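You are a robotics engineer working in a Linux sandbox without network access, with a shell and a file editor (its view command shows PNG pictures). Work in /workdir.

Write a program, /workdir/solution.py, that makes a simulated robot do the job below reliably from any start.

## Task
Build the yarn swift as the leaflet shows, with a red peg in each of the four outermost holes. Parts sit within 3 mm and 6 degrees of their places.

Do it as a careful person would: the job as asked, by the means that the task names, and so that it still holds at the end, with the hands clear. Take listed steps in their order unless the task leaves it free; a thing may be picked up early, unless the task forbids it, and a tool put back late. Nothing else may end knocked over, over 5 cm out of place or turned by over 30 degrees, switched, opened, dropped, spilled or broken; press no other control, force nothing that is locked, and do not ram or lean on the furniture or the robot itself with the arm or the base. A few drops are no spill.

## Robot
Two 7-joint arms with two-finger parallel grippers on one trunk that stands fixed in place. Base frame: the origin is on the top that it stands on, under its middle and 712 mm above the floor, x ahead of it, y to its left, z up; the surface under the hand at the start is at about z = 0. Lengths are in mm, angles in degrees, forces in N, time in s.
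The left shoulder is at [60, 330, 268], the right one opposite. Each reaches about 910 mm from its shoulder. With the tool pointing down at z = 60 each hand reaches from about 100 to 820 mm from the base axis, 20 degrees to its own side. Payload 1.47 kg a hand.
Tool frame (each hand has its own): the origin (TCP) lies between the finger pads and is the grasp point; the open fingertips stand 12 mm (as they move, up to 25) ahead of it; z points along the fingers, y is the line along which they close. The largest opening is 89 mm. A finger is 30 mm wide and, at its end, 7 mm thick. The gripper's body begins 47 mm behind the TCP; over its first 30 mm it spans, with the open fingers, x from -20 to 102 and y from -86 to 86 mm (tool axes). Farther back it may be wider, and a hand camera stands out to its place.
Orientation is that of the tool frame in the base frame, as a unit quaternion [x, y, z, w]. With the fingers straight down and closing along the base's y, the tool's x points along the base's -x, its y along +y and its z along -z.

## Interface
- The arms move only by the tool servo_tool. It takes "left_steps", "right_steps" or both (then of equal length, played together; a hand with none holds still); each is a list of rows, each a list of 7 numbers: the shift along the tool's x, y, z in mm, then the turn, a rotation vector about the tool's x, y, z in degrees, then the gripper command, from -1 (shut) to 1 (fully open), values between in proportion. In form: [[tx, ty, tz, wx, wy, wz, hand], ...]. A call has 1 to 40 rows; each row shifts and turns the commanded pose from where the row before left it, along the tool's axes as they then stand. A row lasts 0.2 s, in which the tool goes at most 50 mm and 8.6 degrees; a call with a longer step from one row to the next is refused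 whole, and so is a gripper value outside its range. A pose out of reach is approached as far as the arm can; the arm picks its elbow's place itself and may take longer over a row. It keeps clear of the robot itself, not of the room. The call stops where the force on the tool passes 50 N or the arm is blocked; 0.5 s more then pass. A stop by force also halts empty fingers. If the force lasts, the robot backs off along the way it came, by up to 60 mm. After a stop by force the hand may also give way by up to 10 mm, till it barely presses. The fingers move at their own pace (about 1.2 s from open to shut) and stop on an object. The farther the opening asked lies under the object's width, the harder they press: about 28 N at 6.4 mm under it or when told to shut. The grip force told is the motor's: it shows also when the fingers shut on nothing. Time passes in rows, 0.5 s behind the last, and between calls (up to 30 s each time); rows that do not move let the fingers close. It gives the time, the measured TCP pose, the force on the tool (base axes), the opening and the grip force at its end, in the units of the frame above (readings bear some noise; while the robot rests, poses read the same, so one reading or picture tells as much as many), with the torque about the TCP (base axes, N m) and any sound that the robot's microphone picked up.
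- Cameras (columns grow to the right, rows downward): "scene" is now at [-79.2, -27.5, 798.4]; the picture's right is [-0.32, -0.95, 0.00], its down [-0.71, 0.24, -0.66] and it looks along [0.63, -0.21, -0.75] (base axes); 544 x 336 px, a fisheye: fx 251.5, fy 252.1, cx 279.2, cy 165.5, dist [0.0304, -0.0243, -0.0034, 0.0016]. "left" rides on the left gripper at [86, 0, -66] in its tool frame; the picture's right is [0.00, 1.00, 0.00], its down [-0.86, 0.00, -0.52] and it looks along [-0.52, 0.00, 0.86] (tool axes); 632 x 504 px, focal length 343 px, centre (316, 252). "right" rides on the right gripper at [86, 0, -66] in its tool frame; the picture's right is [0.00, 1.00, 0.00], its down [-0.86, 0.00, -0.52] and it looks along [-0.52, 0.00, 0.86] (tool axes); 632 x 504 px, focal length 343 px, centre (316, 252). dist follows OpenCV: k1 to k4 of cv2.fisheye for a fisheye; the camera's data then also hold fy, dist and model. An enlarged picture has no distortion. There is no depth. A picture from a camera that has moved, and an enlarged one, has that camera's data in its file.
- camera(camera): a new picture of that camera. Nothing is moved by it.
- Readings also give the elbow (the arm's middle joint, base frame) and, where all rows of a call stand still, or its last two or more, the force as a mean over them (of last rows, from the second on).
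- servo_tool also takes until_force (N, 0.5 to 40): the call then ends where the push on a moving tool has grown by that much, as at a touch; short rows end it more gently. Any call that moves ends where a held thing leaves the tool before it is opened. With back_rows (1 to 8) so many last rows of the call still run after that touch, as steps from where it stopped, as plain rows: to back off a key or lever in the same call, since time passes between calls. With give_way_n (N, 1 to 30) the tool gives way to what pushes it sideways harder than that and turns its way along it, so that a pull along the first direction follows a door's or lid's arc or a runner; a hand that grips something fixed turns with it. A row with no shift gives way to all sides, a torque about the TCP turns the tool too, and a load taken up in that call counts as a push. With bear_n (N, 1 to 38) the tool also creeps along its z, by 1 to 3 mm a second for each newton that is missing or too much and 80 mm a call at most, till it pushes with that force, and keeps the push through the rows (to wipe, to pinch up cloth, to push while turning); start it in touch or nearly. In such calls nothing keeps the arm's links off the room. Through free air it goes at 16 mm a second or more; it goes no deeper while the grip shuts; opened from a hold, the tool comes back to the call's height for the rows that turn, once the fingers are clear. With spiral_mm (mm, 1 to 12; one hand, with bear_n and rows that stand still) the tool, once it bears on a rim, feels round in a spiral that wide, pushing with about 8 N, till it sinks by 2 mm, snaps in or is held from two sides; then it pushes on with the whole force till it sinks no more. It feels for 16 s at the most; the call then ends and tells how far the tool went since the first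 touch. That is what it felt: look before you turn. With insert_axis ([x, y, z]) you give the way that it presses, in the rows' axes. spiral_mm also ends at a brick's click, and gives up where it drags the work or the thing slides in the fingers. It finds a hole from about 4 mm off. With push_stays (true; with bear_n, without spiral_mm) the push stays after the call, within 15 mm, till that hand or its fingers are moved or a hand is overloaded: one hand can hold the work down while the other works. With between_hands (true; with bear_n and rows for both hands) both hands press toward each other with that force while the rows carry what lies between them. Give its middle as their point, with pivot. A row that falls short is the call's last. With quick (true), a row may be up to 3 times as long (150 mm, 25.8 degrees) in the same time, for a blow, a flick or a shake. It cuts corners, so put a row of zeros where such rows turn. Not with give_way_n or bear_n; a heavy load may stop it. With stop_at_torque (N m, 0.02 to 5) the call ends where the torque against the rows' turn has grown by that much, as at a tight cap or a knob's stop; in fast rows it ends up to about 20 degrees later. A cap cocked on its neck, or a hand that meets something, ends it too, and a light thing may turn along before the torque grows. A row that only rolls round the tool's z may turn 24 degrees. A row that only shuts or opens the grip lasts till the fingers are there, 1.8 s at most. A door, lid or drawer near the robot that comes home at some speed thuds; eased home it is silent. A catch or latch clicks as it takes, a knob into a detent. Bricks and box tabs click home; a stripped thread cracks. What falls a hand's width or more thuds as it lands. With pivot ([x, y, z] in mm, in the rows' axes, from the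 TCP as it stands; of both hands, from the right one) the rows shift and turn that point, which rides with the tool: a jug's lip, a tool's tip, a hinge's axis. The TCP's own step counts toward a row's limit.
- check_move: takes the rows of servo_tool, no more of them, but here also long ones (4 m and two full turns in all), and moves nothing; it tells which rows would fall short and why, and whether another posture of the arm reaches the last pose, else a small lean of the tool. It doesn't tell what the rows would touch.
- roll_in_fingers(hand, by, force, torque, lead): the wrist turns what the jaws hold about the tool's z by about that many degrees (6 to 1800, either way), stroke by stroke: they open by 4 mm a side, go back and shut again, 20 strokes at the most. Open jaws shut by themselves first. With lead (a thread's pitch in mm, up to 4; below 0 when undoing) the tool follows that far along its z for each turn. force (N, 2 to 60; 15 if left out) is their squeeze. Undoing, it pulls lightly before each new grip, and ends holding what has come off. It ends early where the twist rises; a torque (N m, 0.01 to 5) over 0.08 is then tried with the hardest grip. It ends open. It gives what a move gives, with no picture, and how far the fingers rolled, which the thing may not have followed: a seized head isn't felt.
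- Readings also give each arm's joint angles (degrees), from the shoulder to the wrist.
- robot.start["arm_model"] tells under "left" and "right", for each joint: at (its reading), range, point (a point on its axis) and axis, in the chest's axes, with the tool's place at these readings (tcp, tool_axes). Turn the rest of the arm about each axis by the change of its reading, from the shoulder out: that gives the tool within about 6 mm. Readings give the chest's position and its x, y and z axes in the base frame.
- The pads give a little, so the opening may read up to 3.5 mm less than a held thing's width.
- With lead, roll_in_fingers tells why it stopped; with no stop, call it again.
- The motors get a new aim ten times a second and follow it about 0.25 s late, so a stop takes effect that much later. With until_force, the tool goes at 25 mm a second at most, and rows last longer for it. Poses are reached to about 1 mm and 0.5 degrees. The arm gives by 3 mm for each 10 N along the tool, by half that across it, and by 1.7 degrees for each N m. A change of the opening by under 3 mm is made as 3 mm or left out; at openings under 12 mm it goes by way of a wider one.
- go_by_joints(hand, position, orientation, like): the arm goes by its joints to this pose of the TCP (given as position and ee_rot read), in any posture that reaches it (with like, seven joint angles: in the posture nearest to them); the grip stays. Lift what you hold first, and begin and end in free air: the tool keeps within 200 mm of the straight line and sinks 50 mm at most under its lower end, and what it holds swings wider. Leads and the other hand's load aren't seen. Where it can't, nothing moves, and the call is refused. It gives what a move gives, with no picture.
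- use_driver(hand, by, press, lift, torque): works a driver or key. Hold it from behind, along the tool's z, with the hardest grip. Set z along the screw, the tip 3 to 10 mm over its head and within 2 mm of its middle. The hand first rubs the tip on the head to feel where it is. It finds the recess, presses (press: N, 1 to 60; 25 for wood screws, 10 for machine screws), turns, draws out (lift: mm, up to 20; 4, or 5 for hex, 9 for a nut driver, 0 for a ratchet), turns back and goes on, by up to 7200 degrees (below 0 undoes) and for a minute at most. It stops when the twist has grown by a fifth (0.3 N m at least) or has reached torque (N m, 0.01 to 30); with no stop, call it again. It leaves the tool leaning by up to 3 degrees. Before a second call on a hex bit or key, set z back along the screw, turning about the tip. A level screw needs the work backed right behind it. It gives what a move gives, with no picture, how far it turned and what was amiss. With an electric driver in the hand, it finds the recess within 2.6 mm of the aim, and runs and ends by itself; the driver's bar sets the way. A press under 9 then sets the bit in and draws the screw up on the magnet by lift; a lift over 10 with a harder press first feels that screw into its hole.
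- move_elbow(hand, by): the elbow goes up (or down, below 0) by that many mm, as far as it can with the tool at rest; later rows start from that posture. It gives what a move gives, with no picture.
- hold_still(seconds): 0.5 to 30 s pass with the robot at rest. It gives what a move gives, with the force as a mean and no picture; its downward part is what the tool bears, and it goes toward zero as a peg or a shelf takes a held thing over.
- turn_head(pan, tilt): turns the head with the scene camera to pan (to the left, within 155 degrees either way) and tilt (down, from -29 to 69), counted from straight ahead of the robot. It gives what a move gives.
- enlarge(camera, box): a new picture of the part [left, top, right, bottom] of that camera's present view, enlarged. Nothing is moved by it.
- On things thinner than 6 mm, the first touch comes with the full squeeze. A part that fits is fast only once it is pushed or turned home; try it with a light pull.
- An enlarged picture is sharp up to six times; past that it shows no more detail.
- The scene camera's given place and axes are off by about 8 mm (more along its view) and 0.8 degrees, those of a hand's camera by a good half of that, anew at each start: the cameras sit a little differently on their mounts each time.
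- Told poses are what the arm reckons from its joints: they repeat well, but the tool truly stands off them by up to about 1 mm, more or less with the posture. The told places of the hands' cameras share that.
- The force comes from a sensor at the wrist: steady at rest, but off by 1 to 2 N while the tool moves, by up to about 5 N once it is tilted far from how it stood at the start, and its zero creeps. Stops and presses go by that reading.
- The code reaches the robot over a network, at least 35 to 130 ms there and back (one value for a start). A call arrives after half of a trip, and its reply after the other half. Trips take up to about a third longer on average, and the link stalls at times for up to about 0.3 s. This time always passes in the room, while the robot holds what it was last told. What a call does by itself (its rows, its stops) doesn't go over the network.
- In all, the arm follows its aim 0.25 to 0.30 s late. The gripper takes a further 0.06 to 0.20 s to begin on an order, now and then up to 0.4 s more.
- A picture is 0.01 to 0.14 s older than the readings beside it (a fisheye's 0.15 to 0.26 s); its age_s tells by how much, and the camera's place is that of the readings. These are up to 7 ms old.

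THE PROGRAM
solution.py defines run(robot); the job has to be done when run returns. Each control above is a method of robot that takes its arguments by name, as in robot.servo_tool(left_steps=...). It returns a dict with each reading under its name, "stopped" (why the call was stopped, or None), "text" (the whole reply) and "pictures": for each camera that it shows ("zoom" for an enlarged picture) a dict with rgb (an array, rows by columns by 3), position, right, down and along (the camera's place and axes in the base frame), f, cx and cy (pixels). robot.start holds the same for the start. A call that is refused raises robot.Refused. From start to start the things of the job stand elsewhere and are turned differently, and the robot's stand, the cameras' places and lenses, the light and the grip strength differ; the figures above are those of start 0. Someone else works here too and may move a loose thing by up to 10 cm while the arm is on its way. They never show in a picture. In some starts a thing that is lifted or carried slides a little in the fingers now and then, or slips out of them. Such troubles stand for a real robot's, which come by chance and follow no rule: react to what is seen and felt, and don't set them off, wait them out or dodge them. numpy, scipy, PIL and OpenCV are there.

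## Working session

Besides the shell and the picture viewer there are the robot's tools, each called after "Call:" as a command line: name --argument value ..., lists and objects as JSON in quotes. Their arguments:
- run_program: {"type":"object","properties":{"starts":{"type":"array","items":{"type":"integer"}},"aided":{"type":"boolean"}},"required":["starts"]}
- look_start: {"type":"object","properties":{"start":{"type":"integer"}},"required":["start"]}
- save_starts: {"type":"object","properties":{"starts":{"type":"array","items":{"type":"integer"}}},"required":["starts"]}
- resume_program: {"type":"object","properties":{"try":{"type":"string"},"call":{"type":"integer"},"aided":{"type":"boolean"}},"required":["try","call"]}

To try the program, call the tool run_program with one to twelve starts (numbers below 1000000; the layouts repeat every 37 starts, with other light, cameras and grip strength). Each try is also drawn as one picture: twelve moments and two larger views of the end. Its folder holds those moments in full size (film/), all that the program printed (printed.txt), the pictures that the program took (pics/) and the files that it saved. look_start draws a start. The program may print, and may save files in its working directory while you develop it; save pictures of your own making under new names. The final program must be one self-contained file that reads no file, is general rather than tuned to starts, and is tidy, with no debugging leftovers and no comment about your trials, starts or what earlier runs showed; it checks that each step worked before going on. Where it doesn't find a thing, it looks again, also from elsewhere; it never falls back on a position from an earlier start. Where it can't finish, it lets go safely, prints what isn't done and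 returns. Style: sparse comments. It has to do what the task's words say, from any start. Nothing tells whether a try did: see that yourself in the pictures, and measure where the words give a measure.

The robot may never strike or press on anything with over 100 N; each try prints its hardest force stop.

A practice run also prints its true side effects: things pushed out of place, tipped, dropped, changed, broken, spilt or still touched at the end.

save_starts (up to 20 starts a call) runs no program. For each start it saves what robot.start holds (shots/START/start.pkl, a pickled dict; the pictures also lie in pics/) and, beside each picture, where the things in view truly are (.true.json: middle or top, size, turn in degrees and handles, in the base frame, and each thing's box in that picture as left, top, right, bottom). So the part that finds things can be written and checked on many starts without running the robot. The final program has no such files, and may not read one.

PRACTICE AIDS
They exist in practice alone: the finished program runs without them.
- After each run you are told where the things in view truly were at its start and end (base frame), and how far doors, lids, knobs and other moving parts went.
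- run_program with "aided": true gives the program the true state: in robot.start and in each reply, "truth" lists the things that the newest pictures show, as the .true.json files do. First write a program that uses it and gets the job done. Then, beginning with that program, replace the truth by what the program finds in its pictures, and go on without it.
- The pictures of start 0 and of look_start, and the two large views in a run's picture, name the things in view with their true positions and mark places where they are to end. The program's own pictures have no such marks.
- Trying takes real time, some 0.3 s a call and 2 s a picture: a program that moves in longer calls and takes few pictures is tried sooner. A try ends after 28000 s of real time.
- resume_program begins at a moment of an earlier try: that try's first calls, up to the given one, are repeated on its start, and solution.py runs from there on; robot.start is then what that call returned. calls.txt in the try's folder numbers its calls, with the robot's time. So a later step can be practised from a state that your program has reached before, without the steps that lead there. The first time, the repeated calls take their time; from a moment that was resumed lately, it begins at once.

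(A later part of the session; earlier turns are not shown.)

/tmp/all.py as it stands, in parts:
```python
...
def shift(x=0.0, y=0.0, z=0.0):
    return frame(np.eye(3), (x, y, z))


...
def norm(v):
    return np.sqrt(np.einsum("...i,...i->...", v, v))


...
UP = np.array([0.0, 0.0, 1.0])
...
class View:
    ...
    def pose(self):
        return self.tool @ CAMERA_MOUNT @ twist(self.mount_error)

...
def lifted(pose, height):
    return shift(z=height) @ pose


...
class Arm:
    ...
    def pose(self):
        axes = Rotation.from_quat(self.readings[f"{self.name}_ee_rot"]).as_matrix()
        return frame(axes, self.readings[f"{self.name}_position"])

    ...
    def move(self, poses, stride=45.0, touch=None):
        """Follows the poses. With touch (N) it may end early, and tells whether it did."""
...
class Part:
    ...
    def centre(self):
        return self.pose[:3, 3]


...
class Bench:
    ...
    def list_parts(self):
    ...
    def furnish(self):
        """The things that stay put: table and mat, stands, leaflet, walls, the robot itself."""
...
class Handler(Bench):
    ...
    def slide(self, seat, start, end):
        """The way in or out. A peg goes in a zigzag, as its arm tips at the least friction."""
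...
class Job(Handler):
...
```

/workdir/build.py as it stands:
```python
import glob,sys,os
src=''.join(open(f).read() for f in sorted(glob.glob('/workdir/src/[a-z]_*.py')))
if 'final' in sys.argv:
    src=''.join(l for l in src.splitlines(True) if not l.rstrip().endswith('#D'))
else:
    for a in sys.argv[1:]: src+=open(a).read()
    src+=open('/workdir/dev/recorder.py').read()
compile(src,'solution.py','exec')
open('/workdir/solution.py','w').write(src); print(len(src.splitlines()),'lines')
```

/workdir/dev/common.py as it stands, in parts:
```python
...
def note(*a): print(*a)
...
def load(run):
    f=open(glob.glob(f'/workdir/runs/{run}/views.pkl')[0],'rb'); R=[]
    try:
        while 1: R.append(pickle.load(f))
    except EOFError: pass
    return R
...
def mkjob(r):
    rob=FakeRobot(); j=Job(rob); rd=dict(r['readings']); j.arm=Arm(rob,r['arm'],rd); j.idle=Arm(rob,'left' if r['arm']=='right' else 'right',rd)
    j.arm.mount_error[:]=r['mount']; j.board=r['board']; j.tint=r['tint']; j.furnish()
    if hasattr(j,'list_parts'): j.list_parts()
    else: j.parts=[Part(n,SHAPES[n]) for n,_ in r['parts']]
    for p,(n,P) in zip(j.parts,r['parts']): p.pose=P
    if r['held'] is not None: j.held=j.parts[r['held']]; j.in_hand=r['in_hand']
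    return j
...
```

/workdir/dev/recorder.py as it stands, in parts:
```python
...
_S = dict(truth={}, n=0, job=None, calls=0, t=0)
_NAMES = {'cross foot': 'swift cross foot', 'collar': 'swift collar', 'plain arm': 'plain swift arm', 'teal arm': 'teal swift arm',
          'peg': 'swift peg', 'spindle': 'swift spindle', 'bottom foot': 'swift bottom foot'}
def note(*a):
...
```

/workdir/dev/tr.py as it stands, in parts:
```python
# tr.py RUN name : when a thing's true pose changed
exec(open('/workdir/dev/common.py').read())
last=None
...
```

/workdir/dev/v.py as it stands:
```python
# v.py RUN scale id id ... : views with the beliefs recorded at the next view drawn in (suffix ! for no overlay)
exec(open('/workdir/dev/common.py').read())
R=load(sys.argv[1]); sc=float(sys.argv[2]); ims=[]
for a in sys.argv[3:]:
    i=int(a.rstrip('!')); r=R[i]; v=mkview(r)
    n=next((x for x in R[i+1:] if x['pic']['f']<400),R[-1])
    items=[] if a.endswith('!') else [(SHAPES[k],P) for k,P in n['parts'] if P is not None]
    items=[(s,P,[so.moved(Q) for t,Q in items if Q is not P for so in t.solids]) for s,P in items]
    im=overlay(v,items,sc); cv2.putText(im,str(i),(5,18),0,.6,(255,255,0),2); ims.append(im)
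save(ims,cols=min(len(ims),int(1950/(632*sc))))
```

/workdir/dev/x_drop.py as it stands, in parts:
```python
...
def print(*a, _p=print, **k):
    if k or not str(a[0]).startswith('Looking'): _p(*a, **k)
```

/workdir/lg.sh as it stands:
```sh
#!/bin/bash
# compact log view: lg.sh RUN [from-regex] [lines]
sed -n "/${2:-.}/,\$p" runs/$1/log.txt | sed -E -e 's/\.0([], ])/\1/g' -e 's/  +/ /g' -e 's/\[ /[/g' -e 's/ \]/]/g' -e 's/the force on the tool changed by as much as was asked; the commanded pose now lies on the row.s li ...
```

```bash
cd /workdir && ./lg.sh 022_start10 "^.373 " 16; echo ...;  ./lg.sh 022_start10 "^.510 " 22 | grep -v "swift b"; grep -n "thud" runs/022_start*/log.txt runs/02[01]_start*/log.txt runs/016*/log.txt | cut -c1-150
```

```text
[373 465] locate peg [180 181] 1 0.96 [-0.1 0. 0.1 0. 0.1 0.] T [167 365 101] -18.0/0 e[-0.6 -0.2 0.4]
[373 465] swift bottom foot 2 0.84 [-0. -0.1 0.1 0. -0. -0.1] T [284 250 18] -90.0/0 e[-0.4 -1.2 -0.7]
[373 465] swift plain arm 5 0.98 [-0.7 0.8 -0.1 0. 0. 0.6] T [285 250 61] -44.0/0 e[-0.6 -1.2 -0.5]
[373 465] swift plain arm 2 0.98 [-0. -0. -0. 0. 0. -0.] T [285 250 61] -44.0/0 e[-0.6 -1.2 -0.6]
[373 465] straighten [-0.1 -0.1 -0.]
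[377 469] swift bottom foot 2 0.93 [0.3 -0. -0.1 0. -0. 0.] T [284 250 18] -90.0/0 e[-0.1 -1.3 -0.8]
[377 469] swift plain arm 6 0.82 [0. 0.1 -0.3 -0. -0. 0.1] T [285 250 61] -44.0/0 e[-0.3 -1.2 -1.]
[377 469] swift plain arm 3 0.98 [-0.1 -0. -0.2 0. 0. -0.] T [285 250 61] -44.0/0 e[-0.4 -1.2 -1.1]
[377 469] locate peg [182 183] 1 0.97 [-0.4 -0.1 -0.6 0.1 -0.2 0.8] T [167 365 101] -18.0/0 e[-0.9 -0.5 -0.8]
[393 487] board 0.85 [0.2 0.1 0. 0. 0. 0.]
[393 487] locate bottom foot [184 185 186 187] 1 0.90 [0.2 -0.1 0.1 -0.2 -0. -0.3] 
[393 487] locate cross foot [184 185 186 187] 1 0.85 [-0.4 -0.2 -0.5 0.1 0.1 -0.4] T [284 250 18] 0.0/0 e[0. -1. -0.3]
[393 487] locate spindle [184 185 186 187] 1 0.84 [1.4 -0.2 -0.7 1. 0.2 -0.] T [285 250 54] -169.0/1 e[0. -0.5 -0.7]
[393 487] locate collar [184 185 186 187] 1 0.73 [0.8 0.1 -1.8 0.2 0. -0.] T [285 249 41] 82.0/0 e[-0.3 -0.1 -0.8]
[393 487] locate plain arm [184 185 186 187] 1 0.94 [0.3 0.1 0.8 -0. -0.2 0.] T [285 250 61] -44.0/0 e[0.1 -1. -0.3]
[393 487] locate teal arm [184 185 186 187] 1 0.95 [-0.2 -0.7 0.8 -0.9 0.8 0.1] T [285 250 61] 46.0/0 e[0.1 -1. -0.8]
...
[510 662] locate peg [232 233] 1 0.93 [-0.1 -0.1 -0.1 -0. 0. -0.] T [399 368 123] -9.0/1 e[1.1 -0.8 -0.]
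[510 662] swift plain arm 4 0.79 [-0.1 -0.5 -0.2 -0.6 0.6 0.] T [285 250 61] -47.0/0 e[-0.3 -1.2 -0.6]
[510 662] swift teal arm 2 0.98 [0.1 -0.3 0. 0.1 0.2 0.1] T [285 250 61] 43.0/0 e[0.1 -1.3 -0.2]
[510 662] align [7.3 -7. -4.2] 3.6
[513 665] locate peg [234 235] 1 0.96 [-0.3 -0.3 -0.4 0.2 -0.1 0.] T [406 362 119] -13.0/1 e[0.1 -1.3 -0.3]
[513 665] swift plain arm 4 0.85 [0. 0.1 0. 0.1 -0.1 -0.] T [285 250 61] -47.0/0 e[-0.5 -0.9 -0.3]
[513 665] swift teal arm 2 0.95 [-0. -0.2 0. 0. 0.2 0.] T [285 250 61] 43.0/0 e[-0. -1.3 0.1]
[513 665] align [-0.3 -0.3 0.3] 0.5
[516 670] locate peg [236 237] 1 0.98 [0.1 0. 0.1 -0.1 -0.1 0.] T [405 362 101] -13.0/1 e[0.6 -1.6 0.4]
[516 670] swift plain arm 4 0.85 [0.1 0. 0.1 0. 0. -0.1] T [285 250 61] -48.0/0 e[-0.5 -1.1 -0.2]
[516 670] swift teal arm 2 0.93 [-0. 0. -0. -0. -0. -0.] T [285 250 61] 43.0/0 e[-0.1 -1.4 0.2]
[516 670] lowered False [-0.6 -0.3 -0.3] [-0.6 -0.1 0.2 0.3 -0.3 -0.]
[516 670] straighten [-3.4 3.8 -0.]
[519 672] locate peg [238 239] 1 0.99 [-0. -0. 0. -0. 0.1 -0.] T [403 366 101] -13.0/0 e[0.3 -1. 0.4]
[519 672] swift plain arm 4 0.82 [-0.8 1.2 0.1 -0.3 -0.2 -0.5] T [285 250 61] -47.0/0 e[-1.1 0.2 -0.1]
[519 672] swift teal arm 2 0.81 [0.3 -0.1 -0. 0.2 0. 0.1] T [285 250 61] 44.0/0 e[-0.4 -0.2 0.3]
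[519 672] straighten [-0.8 -0.8 -0.]
[522 674] locate peg [240 241] 1 0.98 [0. 0. -0. 0.1 -0.1 0.] T [402 365 101] -13.0/1 e[0.8 -0.9 0.5]
runs/022_start10/log.txt:399:[505 657]    .servo_tool None thud, thud  [400.8, 368.0, 135.6] [0.3, 0.3, 0.2] 21.2
runs/022_start2/log.txt:317:[415 526]    .servo_tool None thud, thud  [171.9, -469.3, 135.8] [-0.6, 0.0, -0.6] 21.2
runs/020_start0/log.txt:303:[403 568]    .servo_tool stopped in row 8 (right hand): the held thing left the tool; the commanded pose is now the measur
runs/021_start1/log.txt:26:[45 85]    .servo_tool None thud  [224.8, -292.5, 177.2] [0.3, 0.2, 0.3] 53.5
runs/021_start26/log.txt:48:[70 146]    .servo_tool None thud  [242.4, 118.1, 173.9] [-0.4, 0.5, 0.2] 46.3
runs/016_start0/log.txt:307:[313 442]    .servo_tool None thud  [168.2, -514.7, 159.8] [0.3, -0.1, 0.1] 21.2
runs/016_start6/log.txt:337:[360 494]    .servo_tool None thud  [166.9, -464.4, 158.7] [-0.6, 0.4, -0.8] 21.2
```

```bash
cd /workdir && python dev/v.py 022_start10 0.7 228 229 230 231 && ls runs/022_start10 && sed -n 505,508p runs/022_start10/calls.txt | cut -c1-400
```

```text
calls.txt
film
film.png
log.txt
pics
printed.txt
solution.py
views.pkl
505 656.8 s servo_tool
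506 656.9 s camera
507 657.0 s enlarge
508 662.4 s servo_tool
```

View /workdir/pics/a.png

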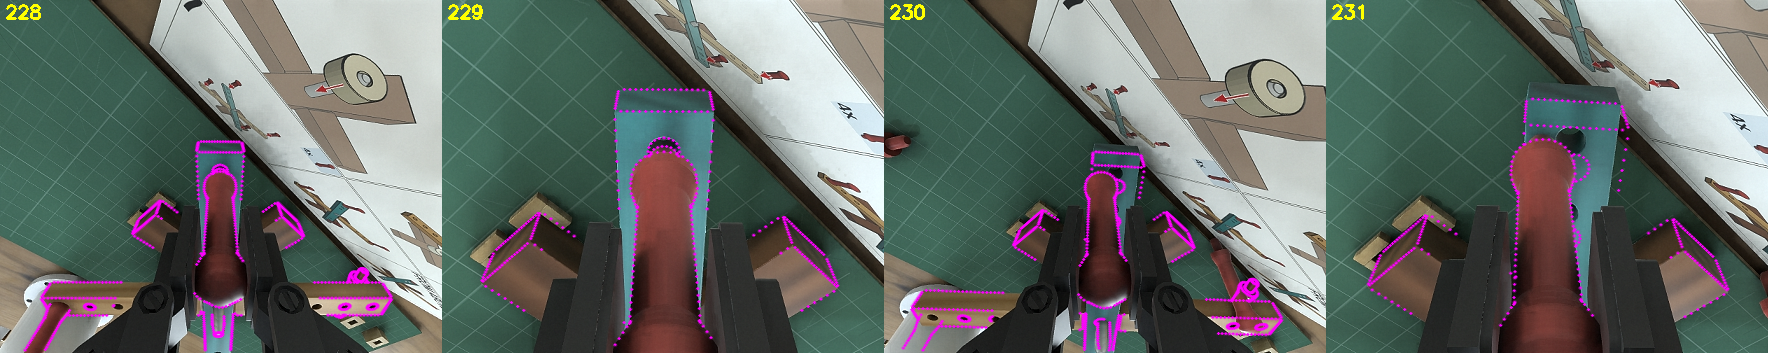

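```bash
cd /workdir && cat dev/tr.py dev/v.py; cat > /tmp/p.py <<'E'
exec(open('/workdir/dev/common.py').read())
R=load(sys.argv[1]); last=None
for r in R[int(sys.argv[2]):int(sys.argv[3])]:
    if r['truth'] is last or r['truth']==last: continue
    last=r['truth']
    print(r['id'],'%.0f'%r['readings']['t'],' | '.join('%s %s %s/%s'%(t['name'].replace('swift','').strip()[:2],','.join('%d'%x for x in t['centre']),int(t['yaw']),t['tilt']) for t in r['truth'] if t['name'] in('swift peg','teal swift arm','plain swift arm','swift spindle')))
E
python /tmp/p.py 022_start10 100 188
```

```text
# tr.py RUN name : when a thing's true pose changed
exec(open('/workdir/dev/common.py').read())
last=None
for r in load(sys.argv[1]):
    c=[(t['centre'],t.get('yaw'),t.get('tilt')) for t in r['truth'] or [] if sys.argv[2] in t['name']]
    if c and c!=last: print(r['id'],'t%.0f'%r['readings']['t'],c,r['tool'][:3,3].round(), 'prev',lid if last else ''); last=c
    if c: lid=r['id']
# v.py RUN scale id id ... : views with the beliefs recorded at the next view drawn in (suffix ! for no overlay)
exec(open('/workdir/dev/common.py').read())
R=load(sys.argv[1]); sc=float(sys.argv[2]); ims=[]
for a in sys.argv[3:]:
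    i=int(a.rstrip('!')); r=R[i]; v=mkview(r)
    n=next((x for x in R[i+1:] if x['pic']['f']<400),R[-1])
    items=[] if a.endswith('!') else [(SHAPES[k],P) for k,P in n['parts'] if P is not None]
    items=[(s,P,[so.moved(Q) for t,Q in items if Q is not P for so in t.solids]) for s,P in items]
    im=overlay(v,items,sc); cv2.putText(im,str(i),(5,18),0,.6,(255,255,0),2); ims.append(im)
save(ims,cols=min(len(ims),int(1950/(632*sc))))
100 295 pl 284,250,61 -45/0 | te 284,250,134 44/3 | pe 255,20,53 -90/0 | pe 255,-65,53 -90/0 | pe 345,20,53 -90/0 | pe 345,-65,53 -90/0
102 298 sp 284,250,54 -165/0 | pl 284,250,61 -45/0 | te 284,251,110 44/0 | pe 255,20,53 -90/0 | pe 255,-65,53 -90/0 | pe 345,20,53 -90/0 | pe 345,-65,53 -90/0
104 300 sp 284,250,54 -165/0 | pl 284,250,61 -45/0 | te 285,251,111 44/0 | pe 255,20,53 -90/0 | pe 255,-65,53 -90/0 | pe 345,20,53 -90/0 | pe 345,-65,53 -90/0
106 303 sp 284,250,54 -165/0 | pl 284,250,61 -45/0 | te 284,252,109 45/0 | pe 255,20,53 -90/0 | pe 255,-65,53 -90/0 | pe 345,20,53 -90/0 | pe 345,-65,53 -90/0
108 305 sp 284,250,54 -165/0 | pl 284,250,61 -45/0 | te 285,251,110 44/0 | pe 255,20,53 -90/0 | pe 255,-65,53 -90/0 | pe 345,20,53 -90/0 | pe 345,-65,53 -90/0
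110 311 sp 284,250,54 -165/0 | pl 284,250,61 -45/0 | te 285,250,61 44/0 | pe 255,20,53 -90/0 | pe 255,-65,53 -90/0 | pe 345,20,53 -90/0 | pe 345,-65,53 -90/0
112 315 sp 284,250,54 -165/0 | pl 284,250,61 -45/0 | te 285,250,61 44/0 | pe 255,20,53 -90/0 | pe 255,-65,53 -90/0 | pe 345,20,53 -90/0 | pe 345,-65,53 -90/0
114 324 sp 284,250,54 -165/0 | pl 284,250,61 -45/0 | te 285,250,61 44/0 | pe 255,20,53 -90/0 | pe 255,-65,53 -90/0 | pe 345,20,53 -90/0 | pe 345,-65,53 -90/0
116 327 pl 284,250,61 -45/0 | te 285,250,61 44/0 | pe 255,20,53 -90/0 | pe 255,-65,53 -90/0 | pe 345,20,53 -90/0 | pe 345,-65,53 -90/0
118 334 sp 284,250,54 -165/0 | pl 284,250,61 -45/0 | te 285,250,61 44/0 | pe 254,19,98 -90/1 | pe 255,-65,53 -90/0 | pe 345,20,53 -90/0 | pe 345,-65,53 -90/0
120 341 sp 284,250,54 -165/0 | pl 284,250,61 -45/0 | te 285,250,61 44/0 | pe 403,365,144 -33/1 | pe 255,-65,53 -90/0 | pe 345,20,53 -90/0 | pe 345,-65,53 -90/0
122 344 sp 284,250,54 -165/0 | pl 284,250,61 -45/0 | te 285,250,61 44/0 | pe 402,365,118 -33/1 | pe 255,-65,53 -90/0 | pe 345,20,53 -90/0 | pe 345,-65,53 -90/0
124 349 sp 284,250,54 -165/0 | pl 284,250,61 -46/0 | te 284,250,61 44/0 | pe 401,365,101 -33/1 | pe 255,-65,53 -90/0 | pe 345,20,53 -90/0 | pe 345,-65,53 -90/0
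126 351 sp 284,250,54 -165/0 | pl 284,250,61 -46/0 | te 284,250,61 45/0 | pe 401,367,101 -33/1 | pe 255,-65,53 -90/0 | pe 345,20,53 -90/0 | pe 345,-65,53 -90/0
128 355 sp 284,250,54 -165/0 | pl 284,250,61 -46/0 | te 284,250,61 45/0 | pe 401,367,101 -33/0 | pe 255,-65,53 -90/0 | pe 345,20,53 -90/0 | pe 345,-65,53 -90/0
130 363 pl 284,250,61 -46/0 | te 284,250,61 45/0 | pe 401,367,101 -33/0 | pe 255,-65,53 -90/0 | pe 345,20,53 -90/0 | pe 345,-65,53 -90/0
132 366 pl 284,250,61 -46/0 | te 284,250,61 45/0 | pe 401,367,101 -33/0 | pe 255,-65,53 -90/0 | pe 345,20,53 -90/0 | pe 345,-65,53 -90/0
134 373 pl 284,250,61 -46/0 | te 284,250,61 45/0 | pe 401,367,101 -33/0 | pe 255,-65,53 -90/0 | pe 345,19,98 -90/1 | pe 345,-65,53 -90/0
136 376 pl 284,250,61 -46/0 | te 284,250,61 45/0 | pe 401,367,101 -33/0 | pe 255,-65,53 -90/0 | pe 402,133,146 -75/0 | pe 345,-65,53 -90/0
138 379 pl 284,250,61 -46/0 | te 284,250,61 45/0 | pe 401,367,101 -33/0 | pe 255,-65,53 -90/0 | pe 400,132,119 -75/0 | pe 345,-65,53 -90/0
140 382 pl 284,250,61 -46/0 | te 284,250,61 45/0 | pe 401,367,101 -33/0 | pe 255,-65,53 -90/0 | pe 399,132,118 -75/0 | pe 345,-65,53 -90/0
142 387 pl 284,250,61 -46/0 | te 284,250,61 44/0 | pe 402,366,101 -33/0 | pe 255,-65,53 -90/0 | pe 399,132,102 -75/0 | pe 345,-65,53 -90/0
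144 388 pl 284,250,61 -45/0 | te 284,250,61 44/0 | pe 402,366,101 -33/0 | pe 255,-65,53 -90/0 | pe 400,132,102 -75/0 | pe 345,-65,53 -90/0
146 392 sp 284,250,54 -165/0 | pl 284,250,61 -45/0 | te 284,250,61 44/0 | pe 402,366,101 -33/0 | pe 255,-65,53 -90/0 | pe 400,132,101 -75/0 | pe 345,-65,53 -90/0
148 398 pl 284,250,61 -45/0 | te 284,250,61 44/0 | pe 402,366,101 -33/0 | pe 255,-65,53 -90/0 | pe 400,132,101 -75/0 | pe 345,-65,53 -90/0
150 402 pl 284,250,61 -45/0 | te 284,250,61 44/0 | pe 402,366,101 -33/0 | pe 255,-65,53 -90/0 | pe 400,132,101 -75/0 | pe 345,-65,53 -90/0
152 408 pl 284,250,61 -45/0 | te 284,250,61 44/0 | pe 402,366,101 -33/0 | pe 255,-65,97 -90/0 | pe 400,132,101 -75/0 | pe 345,-65,53 -90/0
154 412 sp 284,250,54 -165/0 | pl 284,250,61 -45/0 | te 284,250,61 44/0 | pe 402,366,101 -33/0 | pe 165,134,146 -90/0 | pe 400,132,101 -75/0 | pe 345,-65,53 -90/0
156 416 sp 284,250,54 -165/0 | pl 284,250,61 -45/0 | te 284,250,61 44/0 | pe 402,366,101 -33/0 | pe 166,135,119 -91/0 | pe 400,132,101 -75/0 | pe 345,-65,53 -90/0
158 418 sp 284,250,54 -165/0 | pl 284,250,61 -45/0 | te 284,250,61 44/0 | pe 402,366,101 -33/0 | pe 166,136,119 -91/0 | pe 400,132,101 -75/0 | pe 345,-65,53 -90/0
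160 423 sp 285,249,54 -169/2 | pl 286,249,61 -45/0 | te 286,249,61 44/0 | pe 400,491,14 -67/94 | pe 167,135,101 -92/3 | pe 375,83,17 128/89 | pe 345,-65,53 -90/0
162 425 sp 285,249,54 -169/2 | pl 286,249,61 -45/0 | te 286,249,61 46/0 | pe 400,491,14 -67/94 | pe 169,133,101 -92/3 | pe 375,83,17 128/89 | pe 345,-65,53 -90/0
164 429 sp 285,249,54 -169/2 | pl 286,249,61 -45/0 | te 286,249,61 46/0 | pe 400,491,14 -67/94 | pe 170,131,101 -92/0 | pe 375,83,17 128/89 | pe 345,-65,53 -90/0
166 435 pl 286,249,61 -45/0 | te 286,249,61 46/0 | pe 400,491,14 -67/94 | pe 170,131,101 -92/0 | pe 375,83,17 128/89 | pe 345,-65,53 -90/0
168 438 pl 286,249,61 -45/0 | te 286,249,61 46/0 | pe 400,491,14 -67/94 | pe 170,131,101 -92/0 | pe 375,83,17 128/89 | pe 345,-65,53 -90/0
170 445 pl 286,249,61 -45/0 | te 286,249,61 46/0 | pe 400,491,14 -67/94 | pe 170,131,101 -92/0 | pe 375,83,17 128/89 | pe 345,-65,98 -90/0
172 453 pl 286,249,61 -45/0 | te 286,249,61 46/0 | pe 400,491,14 -67/94 | pe 170,131,101 -92/0 | pe 375,83,17 128/89 | pe 166,365,143 -16/0
174 456 pl 286,249,61 -45/0 | te 286,249,61 46/0 | pe 400,491,14 -67/94 | pe 170,131,101 -92/0 | pe 375,83,17 128/89 | pe 170,366,119 -17/0
178 463 pl 286,249,61 -45/0 | te 286,249,61 45/0 | pe 400,491,14 -67/94 | pe 170,132,101 -92/0 | pe 375,83,17 128/89 | pe 169,366,101 -18/0
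180 465 pl 285,250,61 -44/0 | te 285,250,61 46/0 | pe 400,491,14 -67/94 | pe 170,132,101 -92/0 | pe 375,83,17 128/89 | pe 167,365,101 -18/0
182 469 pl 285,250,61 -44/0 | te 285,250,61 46/0 | pe 400,491,14 -67/94 | pe 170,132,101 -92/0 | pe 375,83,17 128/89 | pe 167,365,101 -18/0
184 478 sp 285,250,54 -169/1 | pl 285,250,61 -44/0 | te 285,250,61 46/0 | pe 400,491,14 -67/94 | pe 170,132,101 -92/0 | pe 375,83,17 128/89 | pe 167,365,101 -18/0
185 481 sp 285,250,54 -169/1 | pl 285,250,61 -44/0 | te 285,250,61 46/0 | pe 400,491,14 -67/94 | pe 170,132,101 -92/0 | pe 375,83,17 128/89 | pe 167,365,101 -18/0
186 484 sp 285,250,54 -169/1 | pl 285,250,61 -44/0 | te 285,250,61 46/0 | pe 400,491,14 -67/94 | pe 170,132,101 -92/0 | pe 375,83,17 128/89 | pe 167,365,101 -18/0
187 487 sp 285,250,54 -169/1 | pl 285,250,61 -44/0 | te 285,250,61 46/0 | pe 400,491,14 -67/94 | pe 170,132,101 -92/0 | pe 375,83,17 128/89 | pe 167,365,101 -18/0
```

```bash
cd /workdir && python /tmp/p.py 022_start10 224 268 | cut -c1-200; echo; python /tmp/p.py 022_start2 310 326; W=150 ./lg.sh 016_start0 "^.30[0-9] " 30 | grep -v "swift b"
```

```text
224 646 sp 285,250,54 -168/1 | pl 285,250,61 -44/0 | te 285,250,61 46/0 | pe 399,368,146 -9/0 | pe 170,132,101 -92/0 | pe 375,83,17 128/89 | pe 167,365,101 -18/0
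226 650 sp 285,250,54 -168/1 | pl 285,250,61 -44/0 | te 285,250,61 46/0 | pe 401,368,119 -9/0 | pe 170,132,101 -92/0 | pe 375,83,17 128/89 | pe 167,365,101 -18/0
228 652 sp 285,250,54 -168/1 | pl 285,250,61 -44/0 | te 285,250,61 46/0 | pe 401,368,119 -8/0 | pe 170,132,101 -92/0 | pe 375,83,17 128/89 | pe 167,365,101 -18/0
230 657 sp 286,250,54 -169/2 | pl 285,250,61 -47/0 | te 285,251,63 43/5 | pe 400,369,103 -9/1 | pe 251,508,17 -123/89 | pe 375,83,17 128/89 | pe 402,178,46 -10/26
232 662 sp 285,250,54 -169/2 | pl 285,250,61 -47/0 | te 285,250,61 43/0 | pe 399,368,123 -9/1 | pe 251,508,17 -123/89 | pe 375,83,17 128/89 | pe 402,178,46 -10/26
234 665 sp 285,250,54 -169/2 | pl 285,250,61 -47/0 | te 285,250,61 43/0 | pe 406,362,119 -13/1 | pe 251,508,17 -123/89 | pe 375,83,17 128/89 | pe 402,178,46 -10/26
236 670 sp 285,250,54 -169/2 | pl 285,250,61 -48/0 | te 285,250,61 43/0 | pe 405,362,101 -13/1 | pe 251,508,17 -123/89 | pe 375,83,17 128/89 | pe 402,178,46 -10/27
238 672 sp 285,250,54 -169/2 | pl 285,250,61 -47/0 | te 285,250,61 44/0 | pe 403,366,101 -13/0 | pe 251,508,17 -123/89 | pe 375,83,17 128/89 | pe 403,178,46 -10/26
240 674 sp 285,250,54 -169/2 | pl 285,250,61 -47/0 | te 285,250,61 44/0 | pe 402,365,101 -13/1 | pe 251,508,17 -123/89 | pe 375,83,17 128/89 | pe 403,178,46 -10/26
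242 677 sp 285,250,54 -169/2 | pl 285,250,61 -47/0 | te 285,250,61 44/0 | pe 403,365,101 -13/0 | pe 251,508,17 -123/89 | pe 375,83,17 128/89 | pe 403,178,46 -10/26
244 689 pl 285,250,61 -47/0 | te 285,250,61 44/0 | pe 403,365,101 -13/0 | pe 251,508,17 -123/89 | pe 375,83,17 128/89 | pe 403,178,46 -10/26
246 692 pl 285,250,61 -47/0 | te 285,250,61 44/0 | pe 403,365,101 -13/0 | pe 251,508,17 -123/89 | pe 375,83,17 128/89 | pe 403,178,46 -10/26
248 699 pl 285,250,61 -47/0 | te 285,250,61 44/0 | pe 403,365,101 -13/0 | pe 251,508,17 -123/89 | pe 375,84,46 128/89 | pe 403,178,46 -10/26
250 704 sp 285,250,54 -169/2 | pl 285,250,61 -47/0 | te 285,250,61 44/0 | pe 403,365,101 -13/0 | pe 251,508,17 -123/89 | pe 324,173,259 -115/90 | pe 403,178,46 -10/26
252 733 sp 285,250,54 -169/2 | pl 285,250,61 -47/0 | te 285,250,61 44/0 | pe 403,365,101 -13/0 | pe 251,508,17 -123/89 | pe 300,185,258 -60/0 | pe 403,178,46 -10/26
254 736 sp 285,250,54 -169/2 | pl 285,250,61 -47/0 | te 285,250,61 44/0 | pe 403,365,101 -13/0 | pe 251,508,17 -123/89 | pe 300,185,258 -60/0 | pe 403,178,46 -10/26
256 752 sp 285,250,54 -169/2 | pl 285,250,61 -47/0 | te 285,250,61 44/0 | pe 403,365,101 -13/0 | pe 251,508,17 -123/89 | pe 300,185,288 -60/0 | pe 403,178,46 -10/26
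258 756 sp 285,250,54 -169/2 | pl 285,250,61 -47/0 | te 285,250,61 44/0 | pe 403,365,101 -13/0 | pe 251,508,17 -123/89 | pe 397,131,146 -66/0 | pe 403,178,46 -10/26
260 760 sp 285,250,54 -169/2 | pl 285,250,61 -47/0 | te 285,250,61 44/0 | pe 403,365,101 -13/0 | pe 251,508,17 -123/89 | pe 397,129,119 -67/0 | pe 403,178,46 -10/26
262 764 sp 285,249,54 -169/1 | pl 285,250,61 -47/0 | te 285,250,61 44/0 | pe 404,364,101 -13/0 | pe 251,508,17 -123/89 | pe 397,129,101 -67/0 | pe 408,174,44 -5/30
264 767 sp 285,249,54 -169/1 | pl 286,249,61 -46/0 | te 286,249,61 44/0 | pe 403,365,101 -13/0 | pe 251,508,17 -123/89 | pe 402,131,102 -67/0 | pe 415,172,43 -3/37
266 770 sp 285,249,54 -169/1 | pl 286,249,61 -46/0 | te 286,249,61 44/0 | pe 403,365,101 -13/0 | pe 251,508,17 -123/89 | pe 402,131,101 -68/0 | pe 415,171,43 -2/37

310 879 sp 285,-350,54 -147/2 | pl 285,-350,61 135/0 | te 284,-350,61 -135/1 | pe 300,-184,258 -177/0
311 894 sp 285,-350,54 -147/2 | pl 285,-350,61 135/0 | te 284,-350,61 -135/1 | pe 299,-184,288 -177/0
313 898 pl 285,-350,61 135/0 | te 284,-350,61 -135/1 | pe 167,-232,146 -142/0
315 901 pl 285,-350,61 135/0 | te 284,-350,61 -135/1 | pe 169,-234,120 -142/1
317 904 pl 285,-350,61 135/0 | te 284,-350,61 -135/1 | pe 168,-233,120 -142/2
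319 908 pl 285,-350,61 135/0 | te 285,-350,61 -135/1 | pe 169,-233,102 -142/2
321 910 pl 285,-350,61 135/0 | te 285,-350,61 -135/1 | pe 171,-233,102 -142/2
323 914 pl 285,-350,61 135/0 | te 285,-350,61 -135/1 | pe 170,-233,101 -141/0
325 923 sp 285,-350,54 -147/2 | pl 285,-350,61 135/0 | te 285,-350,61 -135/1 | pe 170,-233,101 -141/0 | pe 401,-233,103 -38/1
[303 430] locate peg [117 118] 0.91 [0.03 0.02 0.04 -0.01 -0.01 -0.] TRUE [167 -517 140] yaw -90 tilt 0 err [0.4 0.6 0.2]
[303 430] swift plain arm 0.93 [0.22 -0.37 -0.02 0.52 -0.78 -0.82] TRUE [285 -400 61] yaw -45 tilt 0 err [-0.3 0.2 -0.2]
[303 430] align [0.23 0.65 -21.33] 0.5
[306 434] locate peg [119 120] 0.93 [0.05 -0.14 0.11 0.03 0.05 0.] TRUE [168 -517 119] yaw -90 tilt 1 err [-0.1 0.7 0.2]
[306 434] swift plain arm 0.89 [0.01 0.12 -0.13 -0.02 0.06 0.] TRUE [285 -400 61] yaw -45 tilt 0 err [-0.2 0.2 -0.2]
[306 434] align [-0.57 0.83 -0.31] 0.4
[309 436] locate peg [121 122] 0.92 [-0.05 0.03 -0.01 0.02 0.05 -0.] TRUE [168 -515 119] yaw -90 tilt 0 err [-0.3 -0. -0.1]
[309 436] swift plain arm 0.90 [-0.02 -0.02 -0.04 0.02 0.02 -0.02] TRUE [285 -400 61] yaw -45 tilt 0 err [-0.2 0.3 -0.2]
[309 436] align [0.1 -0.67 0.06] 0.2
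[312 439] locate peg [123 124] 0.95 [0.02 -0.09 -0.01 -0.17 -0.04 0.] TRUE [167 -516 102] yaw -90 tilt 0 err [0.2 0.2 0.]
[312 439] swift plain arm 0.76 [-0.99 0.03 0.05 2.43 -2.48 0.43] TRUE [285 -400 61] yaw -45 tilt 0 err [-1.3 0.4 -0.2]
[312 439] lowered False [-0.4 -0.7 0.54] [-0.22 0.6 1.08 0.08 0.18 -0.51]
[313 442] .servo_tool None thud [168.2 -514.7 159.8] [0.3 -0.1 0.1] 21.2
[315 442] locate peg [125 126] 0.95 [0.8 -2.07 0.13 -3.32 -1.28 -0.] TRUE [169 -517 127] yaw -91 tilt 4 err [-0. 0.3 -0.4]
[315 442] swift plain arm 0.87 [0.31 1.28 -0.03 -3.06 1.96 3.32] TRUE [284 -399 61] yaw -40 tilt 0 err [-0. 0.7 -0.6]
[315 442] align [4.73 -2.2 -8.08] 5.2
[318 445] locate peg [127 128] 0.95 [0.05 -0. -0.03 -0.06 -0.16 0.] TRUE [175 -522 119] yaw -87 tilt 0 err [-0.5 0.2 -0.8]
[318 445] swift plain arm 0.84 [-0.12 0.09 -0.13 0.01 0.23 0.02] TRUE [284 -399 61] yaw -40 tilt 0 err [-0.4 0.6 -0.7]
[318 445] align [-0.3 0.3 0.18] 0.4
[321 448] locate peg [129 130] 0.99 [0.09 -0.11 0.09 -0.01 -0.02 0.] TRUE [175 -522 102] yaw -87 tilt 0 err [-0.1 0.3 -0.4]
[321 448] swift plain arm 0.89 [0.22 0.43 -0.13 0.16 0.38 -0.21] TRUE [284 -399 61] yaw -41 tilt 0 err [0.2 1.3 -0.8]
[321 448] lowered False [0.3 0.2 0.62] [0.22 -0.97 1.33 -0.25 -0.09 0.31]
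[321 448] straighten [-6.31 5.52 -0.]
```

```bash
cd /workdir && cat dev/x_rub.py | head -40; cat > dev/mkstate.py <<'E'
# mkstate.py RUN view_id -> dev/state.py : python text that restores the job's beliefs as recorded at that view
exec(open('/workdir/dev/common.py').read())
r=load(sys.argv[1])[int(sys.argv[2])]
L=lambda a: None if a is None else np.asarray(a).tolist()
st=dict(arm=r['arm'],mount=L(r['mount']),board=L(r['board']),tint=L(r['tint']),parts=[L(p) for _,p in r['parts']],held=r['held'],in_hand=L(r['in_hand']))
open('/workdir/dev/state.py','w').write('''

_ST = %r
def restore(robot):
    j = Job(robot); rd = dict(robot.start); s = _ST
    j.arm = Arm(robot, s['arm'], rd); j.idle = Arm(robot, 'left' if s['arm'] == 'right' else 'right', rd)
    j.arm.mount_error[:] = s['mount']; j.board = np.array(s['board']); j.tint = np.array(s['tint']); j.furnish(); j.list_parts()
    j.parked = j.idle.pose
    for p, P in zip(j.parts, s['parts']): p.pose = None if P is None else np.array(P)
    j.arm.grip_command = j.arm.opening / 44.5 - 1
    if s['held'] is not None:
        j.held = j.parts[s['held']]; j.in_hand = np.array(s['in_hand']); j.width = j.arm.opening; j.arm.grip_command = -1.0
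    return j
''' % st)
E
python dev/mkstate.py 022_start10 230; cat > dev/x_k.py <<'E'

def run(robot):
    j = restore(robot); arm = j.arm; part = j.held
    seat = min(j.holes, key=lambda h: norm(h.pose[:3, 3] - part.centre))
    goal = lifted(part.pose, seat.pose[2, 3] - part.centre[2] + 0.5)
    end = shift(*goal[:3, 3] - part.centre) @ arm.pose
    start = arm.pose
    def show():
        r = robot.camera(camera=arm.name)
        print(r['t'], arm.pose[:3, 3], ' | '.join('%s %s %s/%s' % (t['name'].replace('swift', '').strip()[:2], ','.join('%d' % x for x in t['centre']), int(t['yaw']), t['tilt']) for t in r['truth'] if t['name'] in ('swift peg', 'teal swift arm', 'plain swift arm', 'swift spindle')))
    show()
    for i in range(6):
        print(arm.move(j.slide(seat, arm.pose, end), stride=2, touch=5), arm.readings.get('heard')); show()
        print(arm.move(j.slide(seat, arm.pose, start), stride=2), arm.readings.get('heard')); show()
E
python build.py dev/state.py dev/x_k.py; python -c "
import pickle;d=pickle.load(open('/workdir/shots/1/start.pkl','rb'));print(d.keys())"
```

```text
def run(robot):
    j = Job(robot); views = j.start(); arm = j.arm
    pick = tool_pose((150, -116, 32.4), 90)
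    arm.set_fingers(56); j.go(lifted(pick, 80)); arm.move([pick], stride=8); arm.set_fingers(0)
    arm.move([shift(0, 0, 3) @ pick, shift(30, 0, 3) @ pick, shift(30, -20, 3) @ pick], stride=6)
    def probe(tag, a, d):
        arm.move([a], stride=20)
        s = arm.move([shift(*d) @ a], stride=1.2, touch=1.5)
        note(tag, s, arm.pose[:3, 3])
        arm.move([a], stride=10)
    for z in (18, 25, 32, 40, 50, 60, 75, 90, 110, 140, 170, 200, 230):
        probe('side z%d (r = x-76)' % z, shift(25, -20, z - 15) @ pick, (-45, 0, 0))
    arm.move([shift(60, 0, 160) @ pick])
    for az in (72, -90):
        def at(r, z): return tool_pose((60 + r * np.cos(np.radians(az)), -330 + r * np.sin(np.radians(az)), z + 17.4), az)
        arm.move(arm.sweep(arm.pose, at(330, 200))[::2], stride=30)
        for z in (200, 140, 90, 60, 45, 30):
            probe('end az%d z%d (r = R-219)' % (az, z), at(325, z), at(265, z)[:3, 3] - at(325, z)[:3, 3])
            note('   r', norm(arm.pose[:2, 3] - (60, -330)) - 219)
        arm.move([at(330, 200)])
        if az == 72:
            arm.move([tool_pose((330, 0, 217), 0)])
            for z in (200, 150, 100, 70, 45):
                probe('mast z%d (x-219)' % z, tool_pose((310, 0, z + 17.4), 0), (-70, 0, 0))
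            arm.move([tool_pose((330, 0, 217), 0)])
1855 lines
dict_keys(['stopped', 'text', 't', 'left_position', 'left_ee_rot', 'left_contact_force', 'left_torque', 'left_opening', 'left_gripper_force', 'left_joint angles', 'left_elbow', 'right_position', 'right_ee_rot', 'right_contact_force', 'right_torque', 'right_opening', 'right_gripper_force', 'right_joint angles', 'right_elbow', 'chest position', 'chest axes', 'head pan, tilt', 'pictures', 'arm_model'])
```

Call:
resume_program --try "022_start10" --call 504 --aided true

```text
start 10: the program ran to its end; ended at 652 s after 1 calls; force stops 0; side effects: swift peg0 is still touched; picture: runs/023_start10/film.png
truly, at the start (base frame, mm): swift cross foot middle [401.0, 547.0, 17.0], turned 0.0 degrees; swift spindle middle [255.0, 550.0, 50.0], turned -90.0 degrees; swift collar middle [267.0, 606.0, 17.0], turned 162.0 degrees; plain swift arm middle [115.0, 453.0, 15.0], turned 7.0 degrees; teal swift arm middle [219.0, -122.0, 15.0], turned -1.0 degrees; swift peg middle [255.0, 20.0, 53.0], turned -90.0 degrees; swift peg middle [255.0, -65.0, 53.0], turned -90.0 degrees; swift peg middle [345.0, 20.0, 53.0], turned -90.0 degrees; swift peg middle [345.0, -65.0, 53.0], turned -90.0 degrees; twine roll middle [624.0, 139.0, 246.0], turned -90.0 degrees; coloured pencil middle [617.0, -71.0, 307.0], turned 117.0 degrees; twine roll middle [624.0, 139.0, 322.0], turned -90.0 degrees; coloured pencil middle [610.0, -84.0, 308.0], turned -141.0 degrees; coloured pencil middle [610.0, -101.0, 308.0], turned -133.0 degrees; coloured pencil middle [620.0, -97.0, 308.0], turned -8.0 degrees; jute pouch middle [635.0, -92.0, 310.0], turned -90.0 degrees
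truly, at the end (base frame, mm): swift cross foot middle [284.0, 250.0, 18.0], turned 0.0 degrees; swift spindle middle [285.0, 250.0, 54.0], turned -168.0 degrees; plain swift arm middle [285.0, 250.0, 61.0], turned -44.0 degrees; teal swift arm middle [285.0, 250.0, 61.0], turned 46.0 degrees; swift peg middle [401.0, 368.0, 119.0], turned -8.0 degrees; swift peg middle [170.0, 132.0, 101.0], turned -92.0 degrees; swift peg middle [375.0, 83.0, 17.0], turned 128.0 degrees; swift peg middle [167.0, 365.0, 101.0], turned -18.0 degrees; yarn swift leaflet middle [510.0, 250.0, 133.0], turned -90.0 degrees; swift bottom foot middle [284.0, 250.0, 18.0], turned -90.0 degrees; swift project board middle [265.0, 250.0, 14.0], turned -90.0 degrees; twine roll middle [624.0, 267.0, 246.0], turned -90.0 degrees; felt pen middle [612.0, -342.0, 301.0], turned 140.0 degrees; felt pen middle [611.0, -328.0, 305.0], turned -41.0 degrees; felt pen middle [612.0, 476.0, 298.0], turned 56.0 degrees; felt pen middle [612.0, -297.0, 305.0], turned 122.0 degrees
CRASH join('%d' % x for x in t['centre']), int(t['yaw']), t['tilt']) for t in r['truth'] if t['name'] in ('swift peg', 'teal swift arm', 'plain swift arm', 'swift spindle')))
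          ~^^^^^
KeyError: 't'
```

```bash
cd /workdir && sed -i "s/print(r\['t'\], /print(/" dev/x_k.py && python build.py dev/state.py dev/x_k.py
```

```text
1855 lines
```

Call:
resume_program --try "022_start10" --call 504 --aided true

```text
start 10: the program ran to its end; ended at 706 s after 25 calls; force stops 0; side effects: swift peg0 is still touched; picture: runs/024_start10/film.png
truly, at the start (base frame, mm): swift cross foot middle [401.0, 547.0, 17.0], turned 0.0 degrees; swift spindle middle [255.0, 550.0, 50.0], turned -90.0 degrees; swift collar middle [267.0, 606.0, 17.0], turned 162.0 degrees; plain swift arm middle [115.0, 453.0, 15.0], turned 7.0 degrees; teal swift arm middle [219.0, -122.0, 15.0], turned -1.0 degrees; swift peg middle [255.0, 20.0, 53.0], turned -90.0 degrees; swift peg middle [255.0, -65.0, 53.0], turned -90.0 degrees; swift peg middle [345.0, 20.0, 53.0], turned -90.0 degrees; swift peg middle [345.0, -65.0, 53.0], turned -90.0 degrees; twine roll middle [624.0, 139.0, 246.0], turned -90.0 degrees; coloured pencil middle [617.0, -71.0, 307.0], turned 117.0 degrees; twine roll middle [624.0, 139.0, 322.0], turned -90.0 degrees; coloured pencil middle [610.0, -84.0, 308.0], turned -141.0 degrees; coloured pencil middle [610.0, -101.0, 308.0], turned -133.0 degrees; coloured pencil middle [620.0, -97.0, 308.0], turned -8.0 degrees; jute pouch middle [635.0, -92.0, 310.0], turned -90.0 degrees
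truly, at the end (base frame, mm): swift cross foot middle [284.0, 249.0, 18.0], turned 0.0 degrees; swift spindle middle [284.0, 249.0, 54.0], turned -169.0 degrees; plain swift arm middle [283.0, 249.0, 61.0], turned -44.0 degrees; teal swift arm middle [283.0, 249.0, 61.0], turned 46.0 degrees; swift peg middle [398.0, 367.0, 118.0], turned -13.0 degrees; swift peg middle [121.0, 79.0, 14.0], turned -11.0 degrees; swift peg middle [375.0, 83.0, 17.0], turned 128.0 degrees; swift peg middle [83.0, 225.0, 10.0], turned 173.0 degrees; yarn swift leaflet middle [510.0, 250.0, 133.0], turned -90.0 degrees; swift bottom foot middle [284.0, 249.0, 18.0], turned -90.0 degrees; swift project board middle [265.0, 250.0, 14.0], turned -90.0 degrees; twine roll middle [624.0, 267.0, 246.0], turned -90.0 degrees; felt pen middle [612.0, -342.0, 301.0], turned 140.0 degrees; felt pen middle [611.0, -328.0, 305.0], turned -41.0 degrees; felt pen middle [612.0, 476.0, 298.0], turned 56.0 degrees; felt pen middle [612.0, -297.0, 305.0], turned 122.0 degrees
[400.5 367.7 151.3] sp 285,250,54 -168/1 | pl 285,250,61 -44/0 | te 285,250,61 46/0 | pe 401,368,119 -8/0 | pe 170,132,101 -92/0 | pe 375,83,17 128/89 | pe 167,365,101 -18/0
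False None
[400.2 367.2 135.3] sp 285,250,54 -168/1 | pl 285,250,61 -44/0 | te 285,250,61 46/0 | pe 400,368,103 -8/0 | pe 170,132,101 -92/0 | pe 375,83,17 128/89 | pe 167,366,101 -18/0
False None
[400.7 368.5 151.7] sp 285,250,54 -168/2 | pl 285,250,61 -44/0 | te 286,250,61 46/0 | pe 401,369,119 -8/0 | pe 171,132,101 -92/0 | pe 375,83,17 128/89 | pe 167,366,101 -18/0
False None
[400.2 366.9 133.3] sp 285,250,54 -168/1 | pl 285,250,61 -45/0 | te 285,250,61 45/0 | pe 400,367,101 -8/0 | pe 169,132,101 -92/0 | pe 375,83,17 128/89 | pe 167,366,101 -18/0
False None
[400.8 368.3 151.3] sp 285,250,54 -168/2 | pl 286,251,61 -44/0 | te 286,251,61 46/0 | pe 401,369,119 -8/0 | pe 171,133,101 -92/0 | pe 375,83,17 128/89 | pe 167,366,101 -18/0
False None
[400.4 367.1 134.9] sp 285,250,54 -168/1 | pl 285,250,61 -44/0 | te 285,250,61 45/0 | pe 401,367,102 -8/0 | pe 170,132,101 -92/0 | pe 375,83,17 128/89 | pe 167,366,101 -18/0
False None
[400.5 368.5 151.4] sp 285,250,54 -168/2 | pl 286,251,61 -44/0 | te 286,251,61 46/0 | pe 401,369,119 -8/0 | pe 171,133,101 -92/0 | pe 375,83,17 128/89 | pe 167,366,101 -18/0
False thud
[400.9 367.7 134.5] sp 284,249,54 -169/2 | pl 283,249,61 -45/0 | te 283,249,61 46/0 | pe 400,367,102 -13/1 | pe 121,79,14 -11/94 | pe 375,83,17 128/89 | pe 83,225,10 173/89
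False thud
[400.3 367.2 150.9] sp 283,248,54 -169/2 | pl 283,248,61 -44/0 | te 283,248,61 46/0 | pe 399,366,118 -13/1 | pe 121,79,14 -11/94 | pe 375,83,17 128/89 | pe 83,225,10 173/89
False thud
[401.  367.1 135. ] sp 284,249,54 -169/1 | pl 283,249,61 -45/0 | te 283,249,61 45/0 | pe 400,367,103 -13/1 | pe 121,79,14 -11/94 | pe 375,83,17 128/89 | pe 83,225,10 173/89
False thud
[400.4 368.5 150.9] sp 284,249,54 -169/1 | pl 283,249,61 -44/0 | te 283,249,61 46/0 | pe 399,368,118 -13/1 | pe 121,79,14 -11/94 | pe 375,83,17 128/89 | pe 83,225,10 173/89
False thud
[400.5 367.4 134.5] sp 283,249,54 -169/2 | pl 283,249,61 -45/0 | te 283,248,61 46/0 | pe 399,367,102 -13/1 | pe 121,79,14 -11/94 | pe 375,83,17 128/89 | pe 83,225,10 173/89
False thud
[399.7 368.1 150.9] sp 284,249,54 -169/1 | pl 283,249,61 -44/0 | te 283,249,61 46/0 | pe 398,367,118 -13/1 | pe 121,79,14 -11/94 | pe 375,83,17 128/89 | pe 83,225,10 173/89
```

```bash
cd /workdir && tail -2 runs/024_start10/calls.txt; cat > dev/x_k.py <<'E'

def run(robot):
    j = restore(robot); arm = j.arm; part = j.held
    start = arm.pose
    def show():
        r = robot.camera(camera=arm.name)
        note(arm.pose[:3, 3], ' | '.join('%s %s %s/%s' % (t['name'].replace('swift', '').strip()[:2], ','.join('%d' % x for x in t['centre']), int(t['yaw']), t['tilt']) for t in r['truth'] if t['name'] in ('swift peg', 'teal swift arm', 'plain swift arm', 'swift spindle') and t['centre'][2] > 50))
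    out = np.array([.707, .707, 0])
    for rep in range(3):
        zs = list(range(1, 18)); zs += zs[::-1] + [0]
        for i, z in enumerate(zs):
            s = (1.2 * (-1) ** i if z > 6 else 0) * (rep != 1)
            arm.move([shift(*(out * s - z * UP)) @ start], stride=2)
            note(z, s, arm.pose[:3, 3] - start[:3, 3], arm.readings.get('heard'), arm.readings['left_contact_force'], arm.readings['left_torque'])
            arm.readings.pop('heard', None)
            if z == 17 or z == 0: show()
E
python build.py dev/state.py dev/x_k.py
```

```text
528 706.1 s servo_tool
529 706.2 s camera
1857 lines
```

Call:
resume_program --try "024_start10" --call 529 --aided true

```text
start 10: the program ran to its end; ended at 840 s after 114 calls; force stops 0; side effects: swift peg0 is still touched; picture: runs/025_start10/film.png
truly, at the start (base frame, mm): swift cross foot middle [401.0, 547.0, 17.0], turned 0.0 degrees; swift spindle middle [255.0, 550.0, 50.0], turned -90.0 degrees; swift collar middle [267.0, 606.0, 17.0], turned 162.0 degrees; plain swift arm middle [115.0, 453.0, 15.0], turned 7.0 degrees; teal swift arm middle [219.0, -122.0, 15.0], turned -1.0 degrees; swift peg middle [255.0, 20.0, 53.0], turned -90.0 degrees; swift peg middle [255.0, -65.0, 53.0], turned -90.0 degrees; swift peg middle [345.0, 20.0, 53.0], turned -90.0 degrees; swift peg middle [345.0, -65.0, 53.0], turned -90.0 degrees; twine roll middle [624.0, 139.0, 246.0], turned -90.0 degrees; coloured pencil middle [617.0, -71.0, 307.0], turned 117.0 degrees; twine roll middle [624.0, 139.0, 322.0], turned -90.0 degrees; coloured pencil middle [610.0, -84.0, 308.0], turned -141.0 degrees; coloured pencil middle [610.0, -101.0, 308.0], turned -133.0 degrees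; coloured pencil middle [620.0, -97.0, 308.0], turned -8.0 degrees; jute pouch middle [635.0, -92.0, 310.0], turned -90.0 degrees
truly, at the end (base frame, mm): swift cross foot middle [284.0, 249.0, 18.0], turned 0.0 degrees; swift spindle middle [283.0, 249.0, 54.0], turned -168.0 degrees; plain swift arm middle [283.0, 249.0, 61.0], turned -45.0 degrees; teal swift arm middle [282.0, 248.0, 61.0], turned 45.0 degrees; swift peg middle [400.0, 368.0, 117.0], turned -12.0 degrees; swift peg middle [121.0, 79.0, 14.0], turned -11.0 degrees; swift peg middle [375.0, 83.0, 17.0], turned 128.0 degrees; swift peg middle [83.0, 225.0, 10.0], turned 173.0 degrees; yarn swift leaflet middle [510.0, 250.0, 133.0], turned -90.0 degrees; swift bottom foot middle [284.0, 249.0, 18.0], turned -90.0 degrees; swift project board middle [265.0, 250.0, 14.0], turned -90.0 degrees; twine roll middle [624.0, 267.0, 246.0], turned -90.0 degrees; felt pen middle [612.0, -342.0, 301.0], turned 140.0 degrees; felt pen middle [611.0, -328.0, 305.0], turned -41.0 degrees; felt pen middle [612.0, 476.0, 298.0], turned 56.0 degrees; felt pen middle [612.0, -297.0, 305.0], turned 122.0 degrees
```

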